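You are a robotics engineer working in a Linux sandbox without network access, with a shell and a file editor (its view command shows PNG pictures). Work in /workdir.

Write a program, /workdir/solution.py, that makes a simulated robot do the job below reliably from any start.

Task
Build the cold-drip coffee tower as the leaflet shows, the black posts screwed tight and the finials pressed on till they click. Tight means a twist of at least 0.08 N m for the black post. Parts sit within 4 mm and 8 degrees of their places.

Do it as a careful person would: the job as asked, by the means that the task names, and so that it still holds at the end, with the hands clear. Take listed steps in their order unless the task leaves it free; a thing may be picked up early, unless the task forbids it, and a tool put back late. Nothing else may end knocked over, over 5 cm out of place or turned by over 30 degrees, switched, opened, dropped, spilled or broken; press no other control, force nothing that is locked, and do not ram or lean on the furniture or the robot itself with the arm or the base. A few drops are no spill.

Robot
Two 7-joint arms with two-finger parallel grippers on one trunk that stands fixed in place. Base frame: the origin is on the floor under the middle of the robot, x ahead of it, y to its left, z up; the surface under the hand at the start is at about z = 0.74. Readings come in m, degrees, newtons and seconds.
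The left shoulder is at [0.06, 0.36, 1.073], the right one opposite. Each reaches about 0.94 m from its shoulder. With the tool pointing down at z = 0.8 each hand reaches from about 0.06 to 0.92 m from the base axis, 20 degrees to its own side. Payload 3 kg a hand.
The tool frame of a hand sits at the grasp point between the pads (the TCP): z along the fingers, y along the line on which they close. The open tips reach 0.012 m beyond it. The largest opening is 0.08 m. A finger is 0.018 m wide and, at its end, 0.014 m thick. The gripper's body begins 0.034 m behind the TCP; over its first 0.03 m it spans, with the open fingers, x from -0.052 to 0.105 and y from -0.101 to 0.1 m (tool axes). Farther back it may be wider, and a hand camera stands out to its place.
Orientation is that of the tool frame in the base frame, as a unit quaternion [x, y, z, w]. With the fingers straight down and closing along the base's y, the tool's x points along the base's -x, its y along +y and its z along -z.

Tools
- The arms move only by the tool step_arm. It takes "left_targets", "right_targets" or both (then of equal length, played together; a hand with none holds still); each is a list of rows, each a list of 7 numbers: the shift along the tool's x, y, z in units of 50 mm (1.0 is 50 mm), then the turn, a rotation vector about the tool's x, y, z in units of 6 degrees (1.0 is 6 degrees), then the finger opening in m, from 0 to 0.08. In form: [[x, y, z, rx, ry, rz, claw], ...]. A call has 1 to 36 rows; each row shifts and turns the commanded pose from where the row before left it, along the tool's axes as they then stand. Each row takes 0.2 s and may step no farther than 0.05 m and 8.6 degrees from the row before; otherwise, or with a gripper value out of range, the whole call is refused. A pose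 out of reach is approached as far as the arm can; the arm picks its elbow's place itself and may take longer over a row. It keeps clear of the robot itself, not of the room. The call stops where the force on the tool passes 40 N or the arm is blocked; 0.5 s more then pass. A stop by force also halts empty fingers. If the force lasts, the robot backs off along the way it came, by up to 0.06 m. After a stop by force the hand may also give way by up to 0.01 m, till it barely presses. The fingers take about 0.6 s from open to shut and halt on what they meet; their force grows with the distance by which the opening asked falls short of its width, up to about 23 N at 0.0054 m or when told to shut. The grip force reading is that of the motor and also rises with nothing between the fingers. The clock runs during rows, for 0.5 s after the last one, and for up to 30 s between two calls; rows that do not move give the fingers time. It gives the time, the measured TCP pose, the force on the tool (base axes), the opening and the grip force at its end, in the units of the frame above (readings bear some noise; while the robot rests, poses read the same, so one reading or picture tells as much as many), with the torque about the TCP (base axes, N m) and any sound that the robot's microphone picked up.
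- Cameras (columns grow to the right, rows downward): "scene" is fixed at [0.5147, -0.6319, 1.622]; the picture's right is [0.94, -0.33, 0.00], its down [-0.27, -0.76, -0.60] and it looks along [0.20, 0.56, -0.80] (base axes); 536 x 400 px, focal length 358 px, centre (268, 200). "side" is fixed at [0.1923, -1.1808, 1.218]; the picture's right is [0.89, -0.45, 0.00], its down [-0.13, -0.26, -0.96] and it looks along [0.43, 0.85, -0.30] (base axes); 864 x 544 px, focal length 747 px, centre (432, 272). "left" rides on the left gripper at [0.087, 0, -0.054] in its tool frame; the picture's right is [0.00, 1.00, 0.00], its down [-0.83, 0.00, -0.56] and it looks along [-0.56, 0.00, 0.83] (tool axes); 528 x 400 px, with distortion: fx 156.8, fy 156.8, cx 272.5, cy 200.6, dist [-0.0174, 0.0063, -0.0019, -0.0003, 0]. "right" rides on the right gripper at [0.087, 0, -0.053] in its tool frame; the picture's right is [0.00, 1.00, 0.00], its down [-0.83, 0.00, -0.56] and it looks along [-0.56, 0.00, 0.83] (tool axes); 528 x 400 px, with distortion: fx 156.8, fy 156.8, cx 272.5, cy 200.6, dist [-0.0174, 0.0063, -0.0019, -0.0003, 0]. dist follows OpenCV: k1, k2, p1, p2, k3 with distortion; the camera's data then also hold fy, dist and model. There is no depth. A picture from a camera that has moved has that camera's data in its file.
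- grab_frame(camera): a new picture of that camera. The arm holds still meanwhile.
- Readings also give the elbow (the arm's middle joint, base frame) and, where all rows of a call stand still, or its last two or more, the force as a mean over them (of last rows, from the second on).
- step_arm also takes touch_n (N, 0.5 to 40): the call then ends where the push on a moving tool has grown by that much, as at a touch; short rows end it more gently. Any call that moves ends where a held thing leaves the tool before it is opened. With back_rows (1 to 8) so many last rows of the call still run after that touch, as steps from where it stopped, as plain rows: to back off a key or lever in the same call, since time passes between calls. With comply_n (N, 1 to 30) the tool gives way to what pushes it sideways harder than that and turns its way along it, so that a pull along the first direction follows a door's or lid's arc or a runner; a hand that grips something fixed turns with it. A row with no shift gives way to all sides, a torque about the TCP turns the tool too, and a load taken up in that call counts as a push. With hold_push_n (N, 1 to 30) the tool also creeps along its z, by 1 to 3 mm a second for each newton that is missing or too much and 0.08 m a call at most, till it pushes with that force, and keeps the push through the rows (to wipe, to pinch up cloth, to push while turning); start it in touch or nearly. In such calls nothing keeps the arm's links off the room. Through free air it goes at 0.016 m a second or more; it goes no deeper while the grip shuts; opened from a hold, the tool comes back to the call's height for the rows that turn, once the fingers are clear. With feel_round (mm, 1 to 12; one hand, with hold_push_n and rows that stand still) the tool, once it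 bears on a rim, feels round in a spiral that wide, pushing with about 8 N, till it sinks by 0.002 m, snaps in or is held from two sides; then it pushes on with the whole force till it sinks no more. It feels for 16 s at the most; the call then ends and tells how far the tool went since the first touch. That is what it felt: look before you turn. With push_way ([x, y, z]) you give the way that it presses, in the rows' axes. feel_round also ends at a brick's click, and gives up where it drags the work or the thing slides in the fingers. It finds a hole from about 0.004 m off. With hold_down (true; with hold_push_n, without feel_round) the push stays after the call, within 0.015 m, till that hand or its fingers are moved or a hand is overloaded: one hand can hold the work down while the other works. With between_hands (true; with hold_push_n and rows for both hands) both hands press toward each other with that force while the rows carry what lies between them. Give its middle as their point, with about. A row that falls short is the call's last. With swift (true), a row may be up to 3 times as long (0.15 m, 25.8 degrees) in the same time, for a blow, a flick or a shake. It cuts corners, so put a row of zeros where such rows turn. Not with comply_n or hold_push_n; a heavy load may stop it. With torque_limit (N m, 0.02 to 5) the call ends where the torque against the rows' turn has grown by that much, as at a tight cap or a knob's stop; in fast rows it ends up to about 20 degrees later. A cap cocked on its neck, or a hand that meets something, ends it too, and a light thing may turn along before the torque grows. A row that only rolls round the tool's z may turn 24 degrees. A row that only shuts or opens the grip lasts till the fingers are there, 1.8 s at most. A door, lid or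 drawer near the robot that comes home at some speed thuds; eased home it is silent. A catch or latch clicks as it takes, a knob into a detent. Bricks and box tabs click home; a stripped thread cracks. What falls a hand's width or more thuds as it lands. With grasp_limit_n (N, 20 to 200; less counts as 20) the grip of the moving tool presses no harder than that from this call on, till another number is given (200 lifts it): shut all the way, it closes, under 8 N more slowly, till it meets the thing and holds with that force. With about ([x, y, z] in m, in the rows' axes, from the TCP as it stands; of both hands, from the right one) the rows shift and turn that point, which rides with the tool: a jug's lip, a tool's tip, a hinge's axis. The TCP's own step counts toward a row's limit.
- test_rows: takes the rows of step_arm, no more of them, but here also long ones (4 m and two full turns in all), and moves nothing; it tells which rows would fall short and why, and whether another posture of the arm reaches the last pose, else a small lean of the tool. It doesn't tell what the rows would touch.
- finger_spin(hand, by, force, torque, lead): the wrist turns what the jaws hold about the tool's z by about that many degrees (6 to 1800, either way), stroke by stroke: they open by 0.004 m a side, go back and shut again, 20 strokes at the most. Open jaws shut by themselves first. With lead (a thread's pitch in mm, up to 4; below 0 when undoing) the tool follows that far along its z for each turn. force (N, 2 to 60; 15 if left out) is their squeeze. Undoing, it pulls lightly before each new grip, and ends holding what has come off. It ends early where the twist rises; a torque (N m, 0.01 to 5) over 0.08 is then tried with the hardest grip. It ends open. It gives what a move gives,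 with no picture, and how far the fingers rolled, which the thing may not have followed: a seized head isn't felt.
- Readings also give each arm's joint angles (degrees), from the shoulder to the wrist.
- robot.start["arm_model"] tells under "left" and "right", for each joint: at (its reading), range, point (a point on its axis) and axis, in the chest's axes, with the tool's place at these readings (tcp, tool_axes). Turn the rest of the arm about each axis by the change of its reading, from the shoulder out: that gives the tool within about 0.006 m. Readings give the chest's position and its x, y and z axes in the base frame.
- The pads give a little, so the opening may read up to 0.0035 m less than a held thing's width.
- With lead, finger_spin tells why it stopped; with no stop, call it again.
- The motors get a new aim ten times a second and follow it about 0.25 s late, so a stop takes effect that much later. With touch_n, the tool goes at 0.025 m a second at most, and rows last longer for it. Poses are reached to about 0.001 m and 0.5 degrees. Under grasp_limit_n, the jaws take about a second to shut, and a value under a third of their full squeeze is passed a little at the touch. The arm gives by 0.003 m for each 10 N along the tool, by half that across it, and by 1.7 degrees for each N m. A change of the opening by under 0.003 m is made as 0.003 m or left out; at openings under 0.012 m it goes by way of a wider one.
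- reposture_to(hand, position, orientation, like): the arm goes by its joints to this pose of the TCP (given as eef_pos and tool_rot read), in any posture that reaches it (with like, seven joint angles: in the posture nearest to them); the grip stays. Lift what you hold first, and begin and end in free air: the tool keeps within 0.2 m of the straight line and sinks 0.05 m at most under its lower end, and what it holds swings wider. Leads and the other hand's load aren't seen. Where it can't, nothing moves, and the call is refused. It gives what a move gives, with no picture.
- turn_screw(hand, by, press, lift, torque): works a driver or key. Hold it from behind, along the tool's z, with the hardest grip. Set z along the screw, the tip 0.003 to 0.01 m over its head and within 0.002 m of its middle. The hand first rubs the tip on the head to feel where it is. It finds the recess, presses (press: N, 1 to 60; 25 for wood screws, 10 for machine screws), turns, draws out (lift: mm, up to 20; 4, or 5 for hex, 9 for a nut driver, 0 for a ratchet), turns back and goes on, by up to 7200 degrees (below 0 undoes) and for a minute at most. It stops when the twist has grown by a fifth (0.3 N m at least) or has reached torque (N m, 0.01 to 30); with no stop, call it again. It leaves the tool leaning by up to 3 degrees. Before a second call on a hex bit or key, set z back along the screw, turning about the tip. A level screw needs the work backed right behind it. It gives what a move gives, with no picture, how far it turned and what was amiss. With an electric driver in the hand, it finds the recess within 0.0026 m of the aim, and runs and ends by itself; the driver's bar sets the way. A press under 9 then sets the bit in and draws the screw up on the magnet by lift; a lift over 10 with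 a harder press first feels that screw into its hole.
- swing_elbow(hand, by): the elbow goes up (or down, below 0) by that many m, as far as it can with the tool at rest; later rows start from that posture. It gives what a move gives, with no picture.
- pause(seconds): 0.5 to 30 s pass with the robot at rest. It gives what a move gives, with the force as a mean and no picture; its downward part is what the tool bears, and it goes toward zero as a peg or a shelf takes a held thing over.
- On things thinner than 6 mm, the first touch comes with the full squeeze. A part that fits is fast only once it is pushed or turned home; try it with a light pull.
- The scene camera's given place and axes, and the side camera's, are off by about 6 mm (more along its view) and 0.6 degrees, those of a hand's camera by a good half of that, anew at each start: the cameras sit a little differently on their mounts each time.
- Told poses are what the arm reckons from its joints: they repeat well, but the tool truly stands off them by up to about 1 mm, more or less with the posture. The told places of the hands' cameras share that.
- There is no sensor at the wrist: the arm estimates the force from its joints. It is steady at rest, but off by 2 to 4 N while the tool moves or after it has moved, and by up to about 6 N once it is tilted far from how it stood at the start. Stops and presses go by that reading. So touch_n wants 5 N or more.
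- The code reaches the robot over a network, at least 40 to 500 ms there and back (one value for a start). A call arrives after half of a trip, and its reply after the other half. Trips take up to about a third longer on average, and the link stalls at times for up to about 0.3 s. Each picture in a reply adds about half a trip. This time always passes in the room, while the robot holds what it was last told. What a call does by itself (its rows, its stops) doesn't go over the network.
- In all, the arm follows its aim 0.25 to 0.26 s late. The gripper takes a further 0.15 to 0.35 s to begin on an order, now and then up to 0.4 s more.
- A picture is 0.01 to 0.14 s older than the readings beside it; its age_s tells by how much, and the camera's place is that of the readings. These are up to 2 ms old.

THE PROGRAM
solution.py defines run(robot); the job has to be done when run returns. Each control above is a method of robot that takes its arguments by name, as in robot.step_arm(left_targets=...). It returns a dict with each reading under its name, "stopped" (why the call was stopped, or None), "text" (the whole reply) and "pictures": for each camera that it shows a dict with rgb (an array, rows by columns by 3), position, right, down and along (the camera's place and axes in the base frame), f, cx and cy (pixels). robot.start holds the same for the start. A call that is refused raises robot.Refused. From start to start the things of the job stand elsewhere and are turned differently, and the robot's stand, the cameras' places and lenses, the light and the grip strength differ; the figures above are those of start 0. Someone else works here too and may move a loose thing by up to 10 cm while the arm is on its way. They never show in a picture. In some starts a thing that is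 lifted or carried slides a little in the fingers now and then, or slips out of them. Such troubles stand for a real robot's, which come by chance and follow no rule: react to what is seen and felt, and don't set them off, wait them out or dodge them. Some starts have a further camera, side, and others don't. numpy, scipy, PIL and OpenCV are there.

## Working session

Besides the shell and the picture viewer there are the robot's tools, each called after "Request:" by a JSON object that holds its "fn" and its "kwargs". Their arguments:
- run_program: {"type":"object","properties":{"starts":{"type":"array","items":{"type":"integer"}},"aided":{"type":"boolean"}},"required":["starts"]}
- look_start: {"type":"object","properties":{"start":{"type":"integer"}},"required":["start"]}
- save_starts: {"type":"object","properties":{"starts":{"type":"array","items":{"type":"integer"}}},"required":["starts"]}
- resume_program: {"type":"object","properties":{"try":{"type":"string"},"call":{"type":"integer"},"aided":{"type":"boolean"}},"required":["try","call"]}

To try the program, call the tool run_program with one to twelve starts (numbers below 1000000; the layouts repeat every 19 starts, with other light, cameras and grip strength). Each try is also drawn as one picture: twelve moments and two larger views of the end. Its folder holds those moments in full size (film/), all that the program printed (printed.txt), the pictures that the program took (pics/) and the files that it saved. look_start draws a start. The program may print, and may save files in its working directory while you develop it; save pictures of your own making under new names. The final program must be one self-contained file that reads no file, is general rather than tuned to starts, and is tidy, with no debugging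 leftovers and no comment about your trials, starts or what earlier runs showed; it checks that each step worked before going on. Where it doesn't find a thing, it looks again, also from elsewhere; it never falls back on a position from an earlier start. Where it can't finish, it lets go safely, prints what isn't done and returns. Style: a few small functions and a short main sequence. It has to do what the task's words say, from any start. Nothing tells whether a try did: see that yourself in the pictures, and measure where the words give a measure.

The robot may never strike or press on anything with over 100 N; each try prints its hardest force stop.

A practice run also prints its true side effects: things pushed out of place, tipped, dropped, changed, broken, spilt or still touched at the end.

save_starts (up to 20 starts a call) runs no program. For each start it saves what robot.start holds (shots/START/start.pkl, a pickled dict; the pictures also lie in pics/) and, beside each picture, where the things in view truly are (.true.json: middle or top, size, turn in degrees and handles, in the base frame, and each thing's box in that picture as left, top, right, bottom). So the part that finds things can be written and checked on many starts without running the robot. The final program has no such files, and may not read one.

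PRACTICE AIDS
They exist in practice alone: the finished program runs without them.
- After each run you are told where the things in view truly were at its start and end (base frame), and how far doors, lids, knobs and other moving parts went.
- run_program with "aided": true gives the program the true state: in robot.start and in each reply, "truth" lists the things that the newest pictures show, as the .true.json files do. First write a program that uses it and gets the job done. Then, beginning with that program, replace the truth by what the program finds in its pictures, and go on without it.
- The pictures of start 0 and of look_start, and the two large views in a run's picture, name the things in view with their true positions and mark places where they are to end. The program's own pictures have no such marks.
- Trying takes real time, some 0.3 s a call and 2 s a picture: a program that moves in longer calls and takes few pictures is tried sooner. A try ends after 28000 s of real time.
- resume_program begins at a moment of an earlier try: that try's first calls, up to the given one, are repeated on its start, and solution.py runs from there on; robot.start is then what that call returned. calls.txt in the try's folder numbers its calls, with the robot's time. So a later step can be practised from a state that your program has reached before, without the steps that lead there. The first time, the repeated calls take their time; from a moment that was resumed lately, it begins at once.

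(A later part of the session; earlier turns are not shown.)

View /workdir/pics/m1.png

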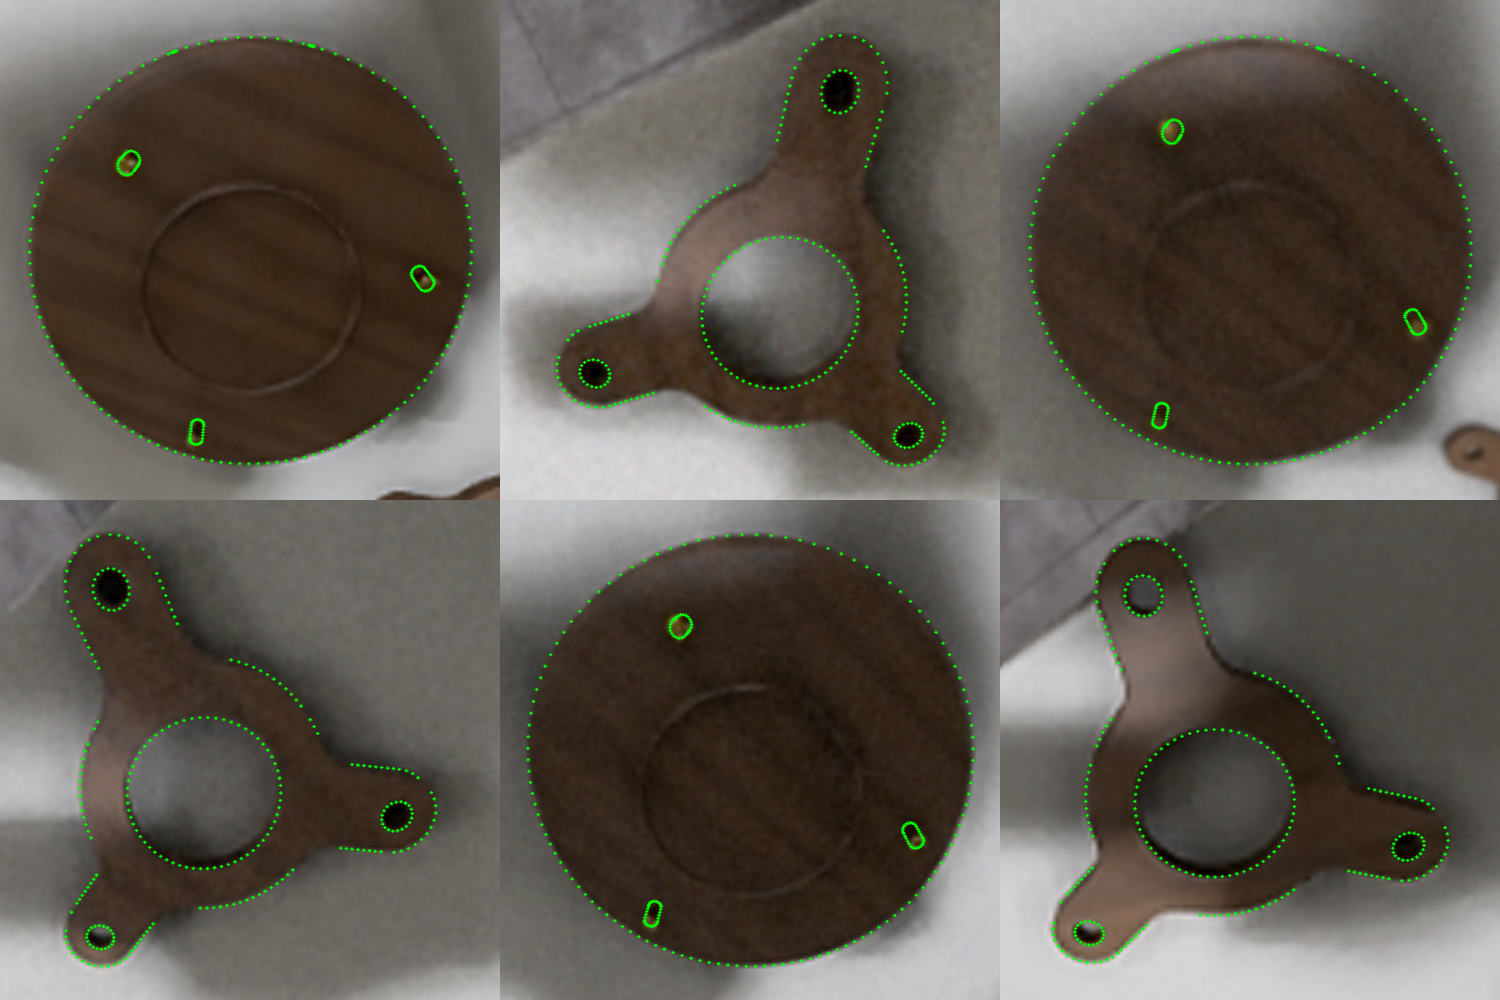

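```bash
cd /workdir && ls -la . src && cat build.sh && cat src/*.py
```

```text
.:
total 96
drwxr-xr-x  7 agent agent  4096 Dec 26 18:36 .
drwxr-xr-x 22 root  root   4096 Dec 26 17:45 ..
-rw-r--r--  1 agent agent    41 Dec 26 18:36 build.sh
-rw-r--r--  1 agent agent  1940 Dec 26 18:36 dv.py
-rw-r--r--  1 agent agent  3701 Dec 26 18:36 fx.pkl
-rw-r--r--  1 agent agent  3134 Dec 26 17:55 lib0.py
-rw-r--r--  1 agent agent   488 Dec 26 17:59 mont.py
-rw-r--r--  1 agent agent  1153 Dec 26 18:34 mos.py
drwxr-xr-x  2 agent agent  4096 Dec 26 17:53 pics
-rw-r--r--  1 agent agent  1676 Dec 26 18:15 rect.py
drwxr-xr-x 19 agent agent  4096 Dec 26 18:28 runs
drwxr-xr-x 21 agent agent  4096 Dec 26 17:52 shots
-rw-r--r--  1 agent agent 16489 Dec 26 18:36 sol.py
-rw-r--r--  1 agent agent  6181 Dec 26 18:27 solution.py
drwxr-xr-x  2 agent agent  4096 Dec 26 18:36 src
drwxr-xr-x  3 agent agent  4096 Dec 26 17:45 start0
-rw-r--r--  1 agent agent   488 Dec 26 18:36 t1.py
-rw-r--r--  1 agent agent   691 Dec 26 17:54 truth.py

src:
total 28
drwxr-xr-x 2 agent agent 4096 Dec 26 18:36 .
drwxr-xr-x 7 agent agent 4096 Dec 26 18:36 ..
-rw-r--r-- 1 agent agent 2358 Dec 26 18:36 a_head.py
-rw-r--r-- 1 agent agent 7057 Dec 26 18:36 b_shapes.py
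-rw-r--r-- 1 agent agent 7074 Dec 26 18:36 c_vision.py
cd /workdir; cat src/[a-z]_*.py > sol.py
"""Builds the cold-drip coffee tower with two arms and their hand cameras.

Parts are found by their outlines and colours, and measured by fitting their known shapes to the
edges in close pictures. Each part is looked at before it is gripped, in the hand, and in its place.
Lengths are in metres and angles in degrees, except for the shapes, which are drawn in millimetres.
"""
import itertools
import math
from collections import namedtuple

import cv2
import numpy as np
from scipy import ndimage
from scipy.spatial.transform import Rotation

MM = 0.001
UP = np.array([0.0, 0.0, 1.0])
TABLE = 0.74


# ---------------------------------------------------------------- geometry

def turn(vector):
    """The rotation matrix of a rotation vector given in degrees."""
    return Rotation.from_rotvec(np.radians(vector)).as_matrix()


def turn_of(matrix):
    return np.degrees(Rotation.from_matrix(matrix).as_rotvec())


def heading(angle):
    return np.array([math.cos(math.radians(angle)), math.sin(math.radians(angle)), 0.0])


def bearing(vector):
    return math.degrees(math.atan2(vector[1], vector[0]))


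def wrap(angle, period=360.0):
    return (angle + period / 2) % period - period / 2


def gap(a, b):
    """The horizontal distance of two points."""
    return math.hypot(a[0] - b[0], a[1] - b[1])


def at_height(point, z):
    return np.array([point[0], point[1], z])


class Pose:
    """A place p and a rotation R; a @ b is b, given in a's axes, as seen from outside."""

    def __init__(self, p, R=None):
        self.p = np.array(p, float)
        self.R = np.eye(3) if R is None else np.array(R, float)

    def __matmul__(self, other):
        return Pose(self.p + self.R @ other.p, self.R @ other.R)

    def inverse(self):
        return Pose(-self.R.T @ self.p, self.R.T)

    def apply(self, points):
        return np.asarray(points) @ self.R.T + self.p

    def shifted(self, by):
        return Pose(self.p + by, self.R)

    def nudged(self, change):
        """Shifted by change[:3] and turned by change[3:], both in its own axes."""
        return self @ Pose(change[:3], turn(change[3:]))

    @property
    def yaw(self):
        return bearing(self.R[:, 0])

    @property
    def lean(self):
        return math.degrees(math.acos(np.clip(self.R[2, 2], -1, 1)))


def upright(p, yaw=0.0):
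    return Pose(p, turn(UP * yaw))


# ---------------------------------------------------------------- shapes
# A shape yields the points of its outline and their tangents as seen from an eye, in its own axes:
# the origin is in the middle of its underside, and z points up.

POST_CIRCLE = 0.064
CORNERS = (0, 120, 240)
Outline = namedtuple('Outline', 'points tangents dark_line')


def joined(outlines):
    return Outline(*(np.concatenate(column) for column in zip(*outlines)))


def circle(radius, z, dark_line=False):
    angle = np.linspace(0, 2 * np.pi, int(np.clip(radius * 2600, 20, 120)), endpoint=False)
    c, s = np.cos(angle), np.sin(angle)
    return Outline(np.c_[radius * c, radius * s, 0 * c + z], np.c_[-s, c, 0 * c],
                   np.full(len(c), dark_line))


def chosen(outline, keep):
    return Outline(*(column[keep] for column in outline))


class Turned:
    """A solid of revolution: its profile (radius, height) from the bottom up, and its visible rings."""

    def __init__(self, profile, rings=(), glass=False):
        self.profile = np.array(profile, float) * MM
        self.rings = np.array(rings, float).reshape(-1, 2) * MM
        self.glass = glass
        self.radius, self.height = self.profile.max(0)

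    def outline(self, eye):
        rings = [circle(r, z, self.glass) for r, z in self.rings]
        if self.glass:
            return joined(rings)
        whole = joined(rings + self.silhouette(eye))
        return chosen(whole, ~self.hides(whole.points, eye))

    def silhouette(self, eye):
        corners = np.vstack([[0, self.profile[0, 1]], self.profile, [0, self.height]])
        sides = np.diff(corners, axis=0)
        normals = sides[:, ::-1] * [1, -1] / np.linalg.norm(sides, axis=1, keepdims=True)
        pieces = []
        for (r, z), below, above in zip(self.profile, normals, normals[1:]):
            if below[0] * above[1] > below[1] * above[0]:
                rim = circle(r, z)
                sight = np.c_[rim.points[:, :2] @ eye[:2] / r - r, eye[2] - rim.points[:, 2]]
                pieces.append(chosen(rim, (sight @ below) * (sight @ above) < 0))
        for start, side, (out, up) in zip(corners, sides, normals):
            count = int(np.linalg.norm(side) / 0.002)
            cosine = (start[0] - up * (eye[2] - start[1]) / out) / math.hypot(*eye[:2]) if out > 0.1 else 9
            if count and abs(cosine) < 1:
                run = start + np.outer((np.arange(count) + 0.5) / count, side)
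                for sign in (-1, 1):
                    way = heading(bearing(eye) + sign * math.degrees(math.acos(cosine)))
                    pieces.append(Outline(np.outer(run[:, 0], way) + np.outer(run[:, 1], UP),
                                          np.tile(side[0] * way + side[1] * UP, (count, 1)),
                                          np.zeros(count, bool)))
        return pieces

    def hides(self, points, eye):
        """Which of the points the solid covers."""
        hidden = np.zeros(len(points), bool)
        ray = eye - points
        nearest = -np.sum(points[:, :2] * ray[:, :2], 1) / (np.sum(ray[:, :2] ** 2, 1) + 1e-12)
        rise = np.where(np.abs(ray[:, 2]) < 1e-9, 1e-9, ray[:, 2])
        for (r0, z0), (r1, z1) in zip(self.profile, self.profile[1:]):
            if z1 - z0 > MM:
                ends = (np.array([[z0 + 0.0003], [z1 - 0.0003]]) - points[:, 2]) / rise
                first, last = np.maximum(ends.min(0), 0), np.minimum(ends.max(0), 1)
                spot = points + np.clip(nearest, first, last)[:, None] * ray
                hidden |= (first < last) & (np.hypot(spot[:, 0], spot[:, 1]) < min(r0, r1) - 0.0003)
        return hidden

    def hulls(self):
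        """Point sets whose convex hulls cover the solid."""
        rims = [circle(r, z).points for r, z in self.profile]
        return [np.vstack(pair) for pair in zip(rims, rims[1:])]


class Shelf:
    """A ring with three arms, each with a hole at its end."""
    radius, height, hub, bore, arm, eyelet = 0.0768, 0.010, 0.040, 0.0248, 0.0126, 0.005

    def __init__(self):
        ring = circle(self.hub, 0)
        angles = np.degrees(np.arctan2(ring.points[:, 1], ring.points[:, 0]))
        edges = [chosen(ring, np.abs(wrap(angles, 120)) > 33)]
        end = circle(self.arm, 0)
        arm = [chosen(end, end.points[:, 0] > 0)]
        for sign in (-1, 1):
            run = np.arange(-0.016, 0, 0.002)
            arm.append(Outline(np.c_[run, 0 * run + sign * self.arm, 0 * run],
                               np.tile([-sign, 0.0, 0.0], (len(run), 1)), np.zeros(len(run), bool)))
        holes = [circle(self.bore, self.height)]
        for corner in CORNERS:
            place = upright(POST_CIRCLE * heading(corner), corner)
            edges.append(moved(joined(arm), place))
            holes.append(moved(circle(self.eyelet, self.height), place))
        self.edge, self.holes = joined(edges), joined(holes)

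    def outline(self, eye):
        outward = np.cross(self.edge.tangents, UP)
        far = np.sum(outward * (eye - self.edge.points), 1) < 0
        points = self.edge.points + np.outer(far, UP) * self.height
        return joined([self.edge._replace(points=points), self.holes])

    def hulls(self):
        feet = [circle(self.hub, 0).points]
        for corner in CORNERS:
            end = circle(self.arm, 0).points
            feet.append(np.vstack([end, end + POST_CIRCLE * heading(corner)]))
        return [np.vstack([foot, foot + UP * self.height]) for foot in feet]


class Group:
    """Shapes at fixed poses to each other."""

    def __init__(self, members):
        self.members = members

    def outline(self, eye):
        return joined([moved(shape.outline(pose.inverse().apply(eye)), pose) for shape, pose in self.members])


def moved(outline, pose):
    return Outline(pose.apply(outline.points), outline.tangents @ pose.R.T, outline.dark_line)


def on_corners(shape, z):
    return [(shape, Pose(POST_CIRCLE * heading(corner) + UP * z)) for corner in CORNERS]


DISC = Turned([(84, 0), (84, 18), (82, 20)])
STUD = Turned([(2.7, 0), (2.7, 11), (1.8, 12)])
SHAPES = {
    'base': Group([(DISC, Pose([0, 0, 0]))] + on_corners(STUD, DISC.height)),
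    'shelf': Shelf(),
    'black post': Turned([(8, 0), (8, 106), (4, 106), (4, 127), (3, 128)]),
    'brass post': Turned([(8, 0), (8, 88), (4, 88), (4, 105), (3, 106)]),
    'finial': Turned([(10, 0), (10, 14), (7.5, 18.5), (3, 21)]),
    'filter': Turned([(20.5, 0), (20.5, 5), (2.4, 5), (2.4, 37), (6, 37), (6, 49)]),
    'sprinkler': Turned([(26, 0), (26, 6), (29, 6), (29, 15)]),
    'lid': Turned([(23, 0), (23, 6), (28, 6), (28, 15), (27, 16)], rings=[(4.5, 16)]),
    'needle': Turned([(1.5, 0), (3.7, 5), (3.7, 107), (9, 107), (9, 123)]),
    'carafe': Turned([(38, 0), (38, 51), (24, 70), (24, 88)], rings=[(23, 88), (37, 51)], glass=True),
    'cup': Turned([(24.2, 0), (24.2, 14), (29, 14), (29, 60)], rings=[(28, 60)], glass=True),
    'flask': Turned([(24.2, 0), (24.2, 10), (36, 10), (36, 68), (26, 80), (26, 96)],
                    rings=[(25, 96), (35, 68)], glass=True),
}


# ---------------------------------------------------------------- pictures and fitting

Fit = namedtuple('Fit', 'pose support camera')


def sample(image, uv):
    flat = uv.reshape(-1, uv.shape[-2], 2).astype(np.float32)
    values = cv2.remap(image, flat, None, cv2.INTER_LINEAR, borderMode=cv2.BORDER_REPLICATE)
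    return values.reshape(uv.shape[:-1] + image.shape[2:])


def told_camera(picture):
    return Pose(picture['position'], np.array([picture['right'], picture['down'], picture['along']]).T)


def finger_hulls(opening):
    """Point sets, in the tool's axes, that enclose the fingers."""
    hulls = []
    for side in (-1, 1):
        for levels in (((0.0125, 0.0095, 0, 0.014), (-0.010, 0.0100, 0, 0.016)),
                       ((-0.010, 0.0100, 0, 0.016), (-0.045, 0.0125, 0, 0.028))):
            hulls.append(np.array([(x, side * (opening / 2 + y), z) for z, half, *span in levels
                                   for x in (-half, half) for y in span]))
    return hulls


class View:
    """A hand camera's picture, balanced so that the table is grey, with the gripper masked out."""

    def __init__(self, picture, camera, tool, opening):
        self.picture, self.camera, self.tool = picture, camera, tool
        rgb = picture['rgb'].astype(np.float32)
        self.free = np.zeros(rgb.shape[:2], np.uint8)
        self.free[2:int(0.8 * len(rgb)), 2:-2] = 1
        self.cover([tool.apply(hull) for hull in finger_hulls(opening)])
        pixels = rgb[::3, ::3][self.free[::3, ::3] > 0]
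        light = pixels.mean(1)
        plain = pixels[(light > np.percentile(light, 50)) & (np.ptp(pixels, axis=1) < 0.25 * light)]
        self.rgb = rgb / np.median(plain if len(plain) > 200 else pixels, 0).clip(20)
        red, green, blue = cv2.split(self.rgb)
        self.tones = cv2.merge([(red + green + blue) / 3, 1.3 * (red - blue), 1.3 * (green - blue)])

    def cover(self, hulls):
        """Masks what lies behind the convex hulls of these point sets."""
        for hull in hulls:
            corners = cv2.convexHull(np.round(self.project(hull).clip(-5000, 5000)).astype(np.int32))
            cv2.fillConvexPoly(self.free, corners, 0)
            cv2.polylines(self.free, [corners], True, 0, 3)

    def project(self, points, camera=None):
        camera, lens = camera or self.camera, self.picture
        local = (points - camera.p) @ camera.R
        depth = np.maximum(local[..., 2], 1e-3)
        x, y = (local[..., 0] / depth).clip(-4, 4), (local[..., 1] / depth).clip(-4, 4)
        k1, k2, p1, p2, k3 = lens.get('dist', np.zeros(5))
        r = np.minimum(x * x + y * y, 5)
        gain = 1 + r * (k1 + r * (k2 + r * k3))
        u = x * gain + 2 * p1 * x * y + p2 * (r + 2 * x * x)
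        v = y * gain + 2 * p2 * x * y + p1 * (r + 2 * y * y)
        return np.stack([u * lens['f'] + lens['cx'], v * lens.get('fy', lens['f']) + lens['cy']], -1)

    def sees(self, uv):
        u = np.clip(uv[..., 0] + 0.5, 0, self.free.shape[1] - 1).astype(int)
        v = np.clip(uv[..., 1] + 0.5, 0, self.free.shape[0] - 1).astype(int)
        return self.free[v, u] > 0

    def edges(self, uv, normals, dark_line, reach):
        """For each point, the offset along its normal of the best edge within reach, and its strength."""
        steps = np.arange(-reach - 2.5, reach + 2.6, 0.5)
        across = uv[:, None] + steps[:, None] * normals[:, None]
        along = (normals[:, ::-1] * [1, -1])[:, None]
        tones = sum(sample(self.tones, across + shift * along) for shift in (-1, 0, 1)) / 3
        slope = np.linalg.norm(ndimage.gaussian_filter1d(tones, 1.4, axis=1, order=1), axis=2) * 2
        trough = ndimage.gaussian_filter1d(tones[..., 0], 2.2, axis=1, order=2) * 8
        level = ndimage.gaussian_filter1d(tones[..., 0], 5, axis=1) + 0.15
        strength = np.where(dark_line[:, None], trough, slope)
        left, middle, right = strength[:, :-2], strength[:, 1:-1], strength[:, 2:]
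        peaks = (middle >= left) & (middle > right) & (np.abs(steps[1:-1]) <= reach)
        contrast = np.where(peaks & self.sees(across[:, 1:-1]), middle / level[:, 1:-1], 0).clip(0)
        best = np.argmax(np.sqrt(contrast) * np.exp(-0.7 * (steps[1:-1] / reach) ** 2), 1)
        pick = np.arange(len(uv)), best
        bend = np.minimum(left[pick] - 2 * middle[pick] + right[pick], -1e-9)
        return steps[1:-1][best] + np.clip(0.25 * (left[pick] - right[pick]) / bend, -0.5, 0.5), contrast[pick]


def match(shape, pose, view, camera, reach):
    """The visible outline points, their image normals, the edges found for them and their weights."""
    outline = shape.outline(pose.inverse().apply(camera.p))
    uv = view.project(pose.apply(outline.points), camera)
    ahead = view.project(pose.apply(outline.points + 0.01 * outline.tangents * 0.01), camera) - uv
    seen = view.sees(uv)
    if not seen.any():
        return None
    normals = ahead[seen, ::-1] * [1, -1]
    normals /= np.linalg.norm(normals, axis=1, keepdims=True) + 1e-12
    offset, contrast = view.edges(uv[seen], normals, outline.dark_line[seen], reach)
    weight = np.clip((contrast - 0.02) / 0.06, 0, 1)
    return outline.points[seen], normals, uv[seen] + offset[:, None] * normals, weight


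def fit(shape, pose, views, play, reaches=(8, 5, 3, 2, 2), camera_play=np.zeros(6)):
    """Moves a shape onto its edges in the views.

    play tells how far the pose may be off, along and about its own axes (0 locks an axis), and
    camera_play the same for the camera's mount. support is the share of the outline that was found.
    """
    scale = np.r_[play, camera_play]
    loose = np.flatnonzero(scale)
    state, support = np.zeros(len(loose)), 0.0

    def placed(values):
        change = np.zeros(12)
        change[loose] = values * scale[loose]
        return pose.nudged(change[:6]), Pose([0, 0, 0]).nudged(change[6:])

    def misses(values, matches):
        now, mount = placed(values)
        return np.concatenate([np.sum((view.project(now.apply(points), view.camera @ mount) - found) * normals, 1)
                               for view, (points, normals, found, _) in matches])

    for reach in reaches:
        now, mount = placed(state)
        matches = [(view, m) for view in views if (m := match(shape, now, view, view.camera @ mount, reach))]
        if not matches:
            break
        weight = np.concatenate([m[3] for _, m in matches])
        miss = misses(state, matches)
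        slope = np.array([(misses(state + 1e-3 * unit, matches) - miss) / 1e-3 for unit in np.eye(len(loose))])
        slope, step = slope.reshape(len(loose), len(miss)).T, np.zeros(len(loose))
        for tolerance in np.geomspace(reach, 0.2 * reach, 6):
            trust = weight / (1 + ((miss + slope @ step) / tolerance) ** 2) ** 2
            step = -np.linalg.solve(slope.T * trust @ slope + np.eye(len(loose)), slope.T * trust @ miss + state)
        state = state + step
        support = float(np.mean(weight * np.exp(-0.5 * ((miss + slope @ step) / 0.7) ** 2)))
    now, mount = placed(state)
    return Fit(now, support, mount)
```

```bash
cd /workdir && cat lib0.py dv.py t1.py rect.py mont.py truth.py; cat solution.py | head -120
```

```text
import numpy as np, cv2, pickle, math
from scipy.spatial.transform import Rotation as Rot
def Rz(a): return Rot.from_euler('z',a,degrees=True).as_matrix()
DOWN=np.diag([-1.,1,-1])
def down(yaw=0,pitch=0,roll=0):
    return Rz(yaw)@Rot.from_euler('y',-pitch,degrees=True).as_matrix()@Rot.from_euler('x',roll,degrees=True).as_matrix()@DOWN
class Arm:
    def __init__(s,robot,side):
        s.r=robot; s.side=side; s.take(robot.start); s.claw=0.08
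    def take(s,rep):
        s.rep=rep
        s.p=np.array(rep[s.side+'_eef_pos']); s.R=Rot.from_quat(rep[s.side+'_tool_rot']).as_matrix()
        s.f=np.array(rep[s.side+'_force']); s.t=np.array(rep[s.side+'_ft_torque']); s.open=rep[s.side+'_opening']
        s.q=rep[s.side+'_joint angles']
        return rep
    def rows(s,p,R,claw=None,step=0.045,turn=8.0,n=1):
        if claw is not None: s.claw=claw
        d=np.array(p)-s.p; rv=Rot.from_matrix(s.R.T@R).as_rotvec()
        n=max(n,math.ceil(np.linalg.norm(d)/step),math.ceil(np.degrees(np.linalg.norm(rv))/turn))
        out=[]
        for i in range(n):
            Ri=s.R@Rot.from_rotvec(rv*i/n).as_matrix()
            out.append([*(Ri.T@d/n/0.05),*(np.degrees(rv)/n/6),s.claw])
        return [[float(v) for v in r] for r in out]
    def go(s,p=None,R=None,claw=None,step=0.045,turn=8.0,n=1,hold=0,**kw):
        p=s.p if p is None else p; R=s.R if R is None else R
        rows=s.rows(p,R,claw,step,turn,n)+[[0,0,0,0,0,0,s.claw]]*hold
        while rows:
            rep=s.take(s.r.step_arm(**{s.side+'_targets':rows[:36]},**kw)); rows=rows[36:]
            if rep['stopped']: print('stopped',rep['stopped']); break
        return rep
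    def grip(s,claw,**kw):
        s.claw=claw
        return s.take(s.r.step_arm(**{s.side+'_targets':[[0,0,0,0,0,0,claw]]},**kw))
    def pic(s):
        return s.r.grab_frame(camera=s.side)['pictures'][s.side]
    def say(s,tag=''):
        print(tag,'t',s.rep.get('clock'),'p',s.p,'tilt',np.round(np.degrees(Rot.from_matrix(s.R@DOWN.T).as_rotvec()),2),'f',s.f,'T',s.t,'open',s.open,'gf',s.rep[s.side+'_grip_force'],'stop',s.rep['stopped'])
def ray(c,uv):
    uv=np.atleast_2d(np.array(uv,float))
    if 'dist' in c:
        K=np.array([[c['f'],0,c['cx']],[0,c['fy'],c['cy']],[0,0,1]])
        n=cv2.undistortPoints(uv[:,None],K,np.array(c['dist'],float))[:,0]
    else: n=(uv-[c['cx'],c['cy']])/c['f']
    return n[:,:1]*np.array(c['right'])+n[:,1:]*np.array(c['down'])+np.array(c['along'])
def onz(c,uv,z):
    d=ray(c,uv); o=np.array(c['position']); return o+d*((z-o[2])/d[:,2:])
def proj(c,P):
    P=np.asarray(P,float); d=P-np.array(c['position'])
    z=d@np.array(c['along']); x=d@np.array(c['right'])/z; y=d@np.array(c['down'])/z
    if 'dist' in c:
        k1,k2,p1,p2,k3=c['dist']; r=x*x+y*y; g=1+r*(k1+r*(k2+r*k3))
        x,y=x*g+2*p1*x*y+p2*(r+2*x*x),y*g+p1*(r+2*y*y)+2*p2*x*y
    return np.stack([x*c['f']+c['cx'],y*c.get('fy',c['f'])+c['cy']],-1)
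def tri(cs,uvs):
    A=np.zeros((3,3)); b=np.zeros(3)
    for c,uv in zip(cs,uvs):
        d=ray(c,uv)[0]; d/=np.linalg.norm(d); M=np.eye(3)-np.outer(d,d); A+=M; b+=M@np.array(c['position'])
    return np.linalg.solve(A,b)
from sol import *
from mont import mont
import pickle,time
np.set_printoptions(precision=2,suppress=True,linewidth=170)
STARTS=(19,20,21,22,23,24,25,29,30,32)
NAME={'tower base':'base','three-armed shelf':'shelf','brass finial':'finial','ceramic filter':'filter','sprinkler plate':'sprinkler','flask lid':'lid','drip needle':'needle','small carafe':'carafe','grounds cup':'cup','water flask':'flask','black post':'black post','brass post':'brass post'}
def load(s): return pickle.load(open(f'runs/008_start{s}/d1.pkl','rb'))
def tpose(t):
    p=np.array([*t['centre'][:2],t['foot_top_z'][0]]); k=NAME[t['name']]
    if k=='shelf': p-=0.016*heading(t['yaw']+90)
    return upright(p,t['yaw']+90)
def view(c,fix=None):
    cam=told_camera(c)
    if fix: cam=cam@fix
    return View(c,cam,Pose(*c['tool']),c['open'])
def overlay(v,items,half=None,z=5,gain=1.0,cam=None,size=400):
    cam=cam or v.camera
    uvs=[]
    for shape,pose in items:
        o=shape.outline(pose.inverse().apply(cam.p)); uvs.append(v.project(pose.apply(o.points),cam))
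    uv=np.vstack(uvs); c=(uv.min(0)+uv.max(0))/2; half=half or np.ptp(uv,axis=0).max()/2+8
    z=size/2/half
    M=np.array([[z,0,size/2-z*c[0]],[0,z,size/2-z*c[1]]])
    im=cv2.warpAffine(np.clip(np.clip(v.rgb[...,::-1],0,9)**0.8*200*gain,0,255).astype(np.uint8),M,(size,size),flags=cv2.INTER_CUBIC)
    for (u,w),s in zip(uv,v.sees(uv)): cv2.circle(im,(int(round((u*z+M[0,2])*8)),int(round((w*z+M[1,2])*8))),8,(0,255,0) if s else (0,0,255),-1,cv2.LINE_AA,3)
    return im
CAMPLAY=np.array([3*MM,3*MM,4*MM,.5,.5,.5])
def calib(p,T,side):
    vs=[view(c) for k,c in p.items() if k[:2]=='c'+side]
    t=[t for t in T if t['name']=='tower base'][0] if side=='R' else sorted([t for t in T if t['name']=='three-armed shelf'],key=lambda t:t['centre'][0])[0]
    f=fit(SHAPES[NAME[t['name']]],tpose(t),vs,[5*MM,5*MM,.3*MM,0,0,3],(8,6,4,3,2,2,2),CAMPLAY)
    return f,tpose(t),vs,SHAPES[NAME[t['name']]]
from dv import *
ims=[];fx={}
for s in STARTS:
    p,T=load(s)
    for side in 'RL':
        t0=time.time(); f,tp,vs,sh=calib(p,T,side); fx[s,side]=f.camera
        print(s,side,'err',(f.pose.p-tp.p)*1e3,'%.2f sup %.2f'%(wrap(f.pose.yaw-tp.yaw),f.support),'cam',f.camera.p*1e3,turn_of(f.camera.R),'%.2fs'%(time.time()-t0))
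        if s in(19,23,32): ims.append(overlay(vs[2],[(sh,f.pose)],cam=vs[2].camera@f.camera,size=500))
pickle.dump(fx,open('fx.pkl','wb'))
mont(ims,3,'pics/m1.png')
from lib0 import *
from mont import *
def rect(c,P,x0,x1,z0,z1,s=7,gain=1.3):
    d=np.array(P)-c['position']; d[2]=0; d/=np.linalg.norm(d); u=np.array([d[1],-d[0],0])
    X,Z=np.meshgrid(np.arange(x0*s,x1*s)/s,np.arange(z1*s,z0*s,-1)/s)
    uv=proj(c,P+X[...,None]*u/1000+Z[...,None]*np.array([0,0,1e-3])).astype(np.float32)
    im=cv2.convertScaleAbs(cv2.remap(np.ascontiguousarray(c['rgb'][...,::-1]),uv[...,0],uv[...,1],cv2.INTER_CUBIC),alpha=gain)
    o=im.copy()
    for x in range(-200,200,5):
        if x0<=x<x1:
            cv2.line(o,((x-x0)*s,0),((x-x0)*s,9999),(255,255,0) if x%10==0 else (0,200,0),1)
            if x%10==0: cv2.putText(im,str(x),((x-x0)*s+2,12),0,0.4,(0,255,255))
        if z0<x<=z1:
            cv2.line(o,(0,(z1-x)*s),(9999,(z1-x)*s),(255,255,0) if x%10==0 else (0,200,0),1)
            if x%10==0: cv2.putText(im,str(x),(2,(z1-x)*s-2),0,0.4,(0,255,255))
    return cv2.addWeighted(im,0.8,o,0.2,0)
def top(c,P,half,s=5,gain=1.5,grid=True):
    X,Y=np.meshgrid(np.arange(-half*s,half*s)/s,np.arange(half*s,-half*s,-1)/s)
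    uv=proj(c,np.array(P)+np.stack([X,Y,0*X],-1)/1000).astype(np.float32)
    im=cv2.convertScaleAbs(cv2.remap(np.ascontiguousarray(c['rgb'][...,::-1]),uv[...,0],uv[...,1],cv2.INTER_CUBIC),alpha=gain)
    if not grid: return im
    o=im.copy()
    for x in range(-200,200,10):
        if -half<=x<half:
            cv2.line(o,((x+half)*s,0),((x+half)*s,9999),(255,255,0),1); cv2.line(o,(0,(half-x)*s),(9999,(half-x)*s),(255,255,0),1)
            if x%20==0: cv2.putText(im,str(x),((x+half)*s+2,12),0,0.4,(0,255,255)); cv2.putText(im,str(x),(2,(half-x)*s-2),0,0.4,(0,255,255))
    return cv2.addWeighted(im,0.85,o,0.15,0)
import cv2,numpy as np,sys
def mont(ims,cols,out,labels=None):
    h=max(i.shape[0] for i in ims); w=max(i.shape[1] for i in ims)
    rows=(len(ims)+cols-1)//cols
    M=np.zeros((rows*h,cols*w,3),np.uint8)
    for k,i in enumerate(ims):
        if i.ndim==2: i=cv2.cvtColor(i,cv2.COLOR_GRAY2BGR)
        M[k//cols*h:k//cols*h+i.shape[0],k%cols*w:k%cols*w+i.shape[1]]=i
        if labels: cv2.putText(M,str(labels[k]),(k%cols*w+3,k//cols*h+14),0,0.45,(0,255,255),1)
    cv2.imwrite(out,M)
import json,glob,pickle,numpy as np
def truth(i):
    out=[]
    for f in sorted(glob.glob(f'shots/{i}/pics/*.true.json')):
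        for t in json.load(open(f))['things']:
            if not any(o['name']==t['name'] and np.allclose(o['centre'],t['centre'],atol=0.003) for o in out): out.append(t)
    return sorted(out,key=lambda t:t['name'])
if __name__=='__main__':
  for i in range(19):
    s=pickle.load(open(f'shots/{i}/start.pkl','rb'))
    print('==',i,list(s['pictures']),s['left_eef_pos'],s['right_eef_pos'], s['pictures']['scene']['position'])
    print('; '.join(f"{t['name']} {t['centre'][0]:.3f},{t['centre'][1]:.3f},{t['foot_top_z'][0]:.3f} y{t['yaw']:.0f}" for t in truth(i)))
import numpy as np, cv2, pickle, math
from scipy.spatial.transform import Rotation as Rot
def Rz(a): return Rot.from_euler('z',a,degrees=True).as_matrix()
DOWN=np.diag([-1.,1,-1])
def down(yaw=0,pitch=0,roll=0):
    return Rz(yaw)@Rot.from_euler('y',-pitch,degrees=True).as_matrix()@Rot.from_euler('x',roll,degrees=True).as_matrix()@DOWN
class Arm:
    def __init__(s,robot,side):
        s.r=robot; s.side=side; s.take(robot.start); s.claw=0.08
    def take(s,rep):
        s.rep=rep
        s.p=np.array(rep[s.side+'_eef_pos']); s.R=Rot.from_quat(rep[s.side+'_tool_rot']).as_matrix()
        s.f=np.array(rep[s.side+'_force']); s.t=np.array(rep[s.side+'_ft_torque']); s.open=rep[s.side+'_opening']
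        s.q=rep[s.side+'_joint angles']
        return rep
    def rows(s,p,R,claw=None,step=0.045,turn=8.0,n=1):
        if claw is not None: s.claw=claw
        d=np.array(p)-s.p; rv=Rot.from_matrix(s.R.T@R).as_rotvec()
        n=max(n,math.ceil(np.linalg.norm(d)/step),math.ceil(np.degrees(np.linalg.norm(rv))/turn))
        out=[]
        for i in range(n):
            Ri=s.R@Rot.from_rotvec(rv*i/n).as_matrix()
            out.append([*(Ri.T@d/n/0.05),*(np.degrees(rv)/n/6),s.claw])
        return [[float(v) for v in r] for r in out]
    def go(s,p=None,R=None,claw=None,step=0.045,turn=8.0,n=1,hold=0,**kw):
        p=s.p if p is None else p; R=s.R if R is None else R
        rows=s.rows(p,R,claw,step,turn,n)+[[0,0,0,0,0,0,s.claw]]*hold
        while rows:
            rep=s.take(s.r.step_arm(**{s.side+'_targets':rows[:36]},**kw)); rows=rows[36:]
            if rep['stopped']: print('stopped',rep['stopped']); break
        return rep
    def grip(s,claw,**kw):
        s.claw=claw
        return s.take(s.r.step_arm(**{s.side+'_targets':[[0,0,0,0,0,0,claw]]},**kw))
    def pic(s):
        return s.r.grab_frame(camera=s.side)['pictures'][s.side]
    def say(s,tag=''):
        print(tag,'t',s.rep.get('clock'),'p',s.p,'tilt',np.round(np.degrees(Rot.from_matrix(s.R@DOWN.T).as_rotvec()),2),'f',s.f,'T',s.t,'open',s.open,'gf',s.rep[s.side+'_grip_force'],'stop',s.rep['stopped'])
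def ray(c,uv):
    uv=np.atleast_2d(np.array(uv,float))
    if 'dist' in c:
        K=np.array([[c['f'],0,c['cx']],[0,c['fy'],c['cy']],[0,0,1]])
        n=cv2.undistortPoints(uv[:,None],K,np.array(c['dist'],float))[:,0]
    else: n=(uv-[c['cx'],c['cy']])/c['f']
    return n[:,:1]*np.array(c['right'])+n[:,1:]*np.array(c['down'])+np.array(c['along'])
def onz(c,uv,z):
    d=ray(c,uv); o=np.array(c['position']); return o+d*((z-o[2])/d[:,2:])
def proj(c,P):
    P=np.asarray(P,float); d=P-np.array(c['position'])
    z=d@np.array(c['along']); x=d@np.array(c['right'])/z; y=d@np.array(c['down'])/z
    if 'dist' in c:
        k1,k2,p1,p2,k3=c['dist']; r=x*x+y*y; g=1+r*(k1+r*(k2+r*k3))
        x,y=x*g+2*p1*x*y+p2*(r+2*x*x),y*g+p1*(r+2*y*y)+2*p2*x*y
    return np.stack([x*c['f']+c['cx'],y*c.get('fy',c['f'])+c['cy']],-1)
def tri(cs,uvs):
    A=np.zeros((3,3)); b=np.zeros(3)
    for c,uv in zip(cs,uvs):
        d=ray(c,uv)[0]; d/=np.linalg.norm(d); M=np.eye(3)-np.outer(d,d); A+=M; b+=M@np.array(c['position'])
    return np.linalg.solve(A,b)
import sys,time
SH={'left':np.array([0.06,0.36]),'right':np.array([0.06,-0.36])}
def run(robot):
    sys.stdout=open('log.txt','w',buffering=1); t0=time.time()
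    L=Arm(robot,'left'); A=Arm(robot,'right')
    pics={}; T=[]
    def add(tr):
        if isinstance(tr,dict): tr=tr.get('things',[])
        for t in tr:
            if not any(o['name']==t['name'] and np.allclose(o['centre'],t['centre'],atol=0.003) for o in T): T.append(t)
    add(robot.start['truth'])
    def pic(a,k):
        rep=robot.grab_frame(camera=a.side); c=rep['pictures'][a.side]; c['tool']=(a.p,a.R); c['open']=a.open; c['side']=a.side; c['q']=a.q; c['keys']=list(rep); pics[k]=c; add(rep.get('truth',[]))
    def az(a,xy): d=np.array(xy[:2])-SH[a.side]; return np.degrees(np.arctan2(d[1],d[0]))
    def clamp(a,xy,m=0.78):
        d=np.array(xy[:2])-SH[a.side]; n=np.linalg.norm(d); return SH[a.side]+d*min(1,m/n)
    def spin(a,yaw):
        cur=np.degrees(np.arctan2(-a.R[1,0],-a.R[0,0]))
        a.go(a.p,down(yaw),turn=8.4)
    L.go([0.4,0.4,1.1],down())
    for i,(x,y) in enumerate([(0.53,-0.5),(0.74,-0.5),(0.74,-0.3),(0.53,-0.3),(0.53,-0.1),(0.74,-0.1)]):
        A.go([x,y,1.0],down(),hold=1); pic(A,f'sR{i}')
    B=[t for t in T if t['name']=='tower base'][0]['centre']; p=clamp(A,B,0.75); z0=az(A,p)
    for i,(yaw,z) in enumerate([(-75,1.0),(-75,0.91),(0,0.91),(75,0.91),(150,0.91),(75,1.0)]):
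        A.go([*p,z],down(z0+yaw),hold=1); pic(A,f'cR{i}')
    A.go([*p,1.0],down(z0))
    def close(a,t,k):
        c=t['centre']; top=t['foot_top_z'][1]
        p=clamp(a,c); z0=az(a,p)
        z=top+0.035
        for o in T:
            d=np.hypot(*(np.array(o['centre'][:2])-p))
            if d<0.16: z=max(z,o['foot_top_z'][1]-0.02)
            if d<0.11: z=max(z,o['foot_top_z'][1]+0.025)
        s=1 if a.side=='left' else -1
        if p[0]>0.76: z=max(z,0.88)
        a.go([*a.p[:2],0.92]); a.go([*p,0.92],down(z0)); a.go([*p,z],hold=1); pic(a,k+'_0')
        a.go([*p,z],down(z0+50*s),hold=1); pic(a,k+'_1')
    for i,t in enumerate(list(T)):
        if t['name'] not in('tower base','three-armed shelf','black post','brass post') and t['centre'][1]<0.0: close(A,t,t['name'])
    A.go([*A.p[:2],1.0]); A.go([0.4,-0.45,1.1],down())
    for i,(x,y) in enumerate([(0.53,0.3),(0.74,0.3),(0.74,0.1),(0.53,0.1)]):
        L.go([x,y,1.0],down(),hold=1); pic(L,f'sL{i}')
    sh=sorted([t for t in T if t['name']=='three-armed shelf'],key=lambda t:t['centre'][0])
    p=clamp(L,sh[0]['centre'],0.75); z0=az(L,p)
    for i,(yaw,z) in enumerate([(75,1.0),(75,0.91),(0,0.91),(-75,0.91),(-150,0.91),(-75,1.0)]):
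        L.go([*p,z],down(z0+yaw),hold=1); pic(L,f'cL{i}')
    L.go([*p,1.0],down(z0))
    close(L,sh[1],'shelf')
    close(L,[t for t in T if t['name']=='black post'][0],'black post')
    close(L,[t for t in T if t['name']=='brass post'][1],'brass post')
    L.go([*L.p[:2],1.0]); L.go([0.35,0.4,1.1],down())
    pics['scene']=robot.grab_frame(camera='scene')['pictures']['scene']
    pickle.dump((pics,T),open('d1.pkl','wb'))
    print(time.time()-t0)
```

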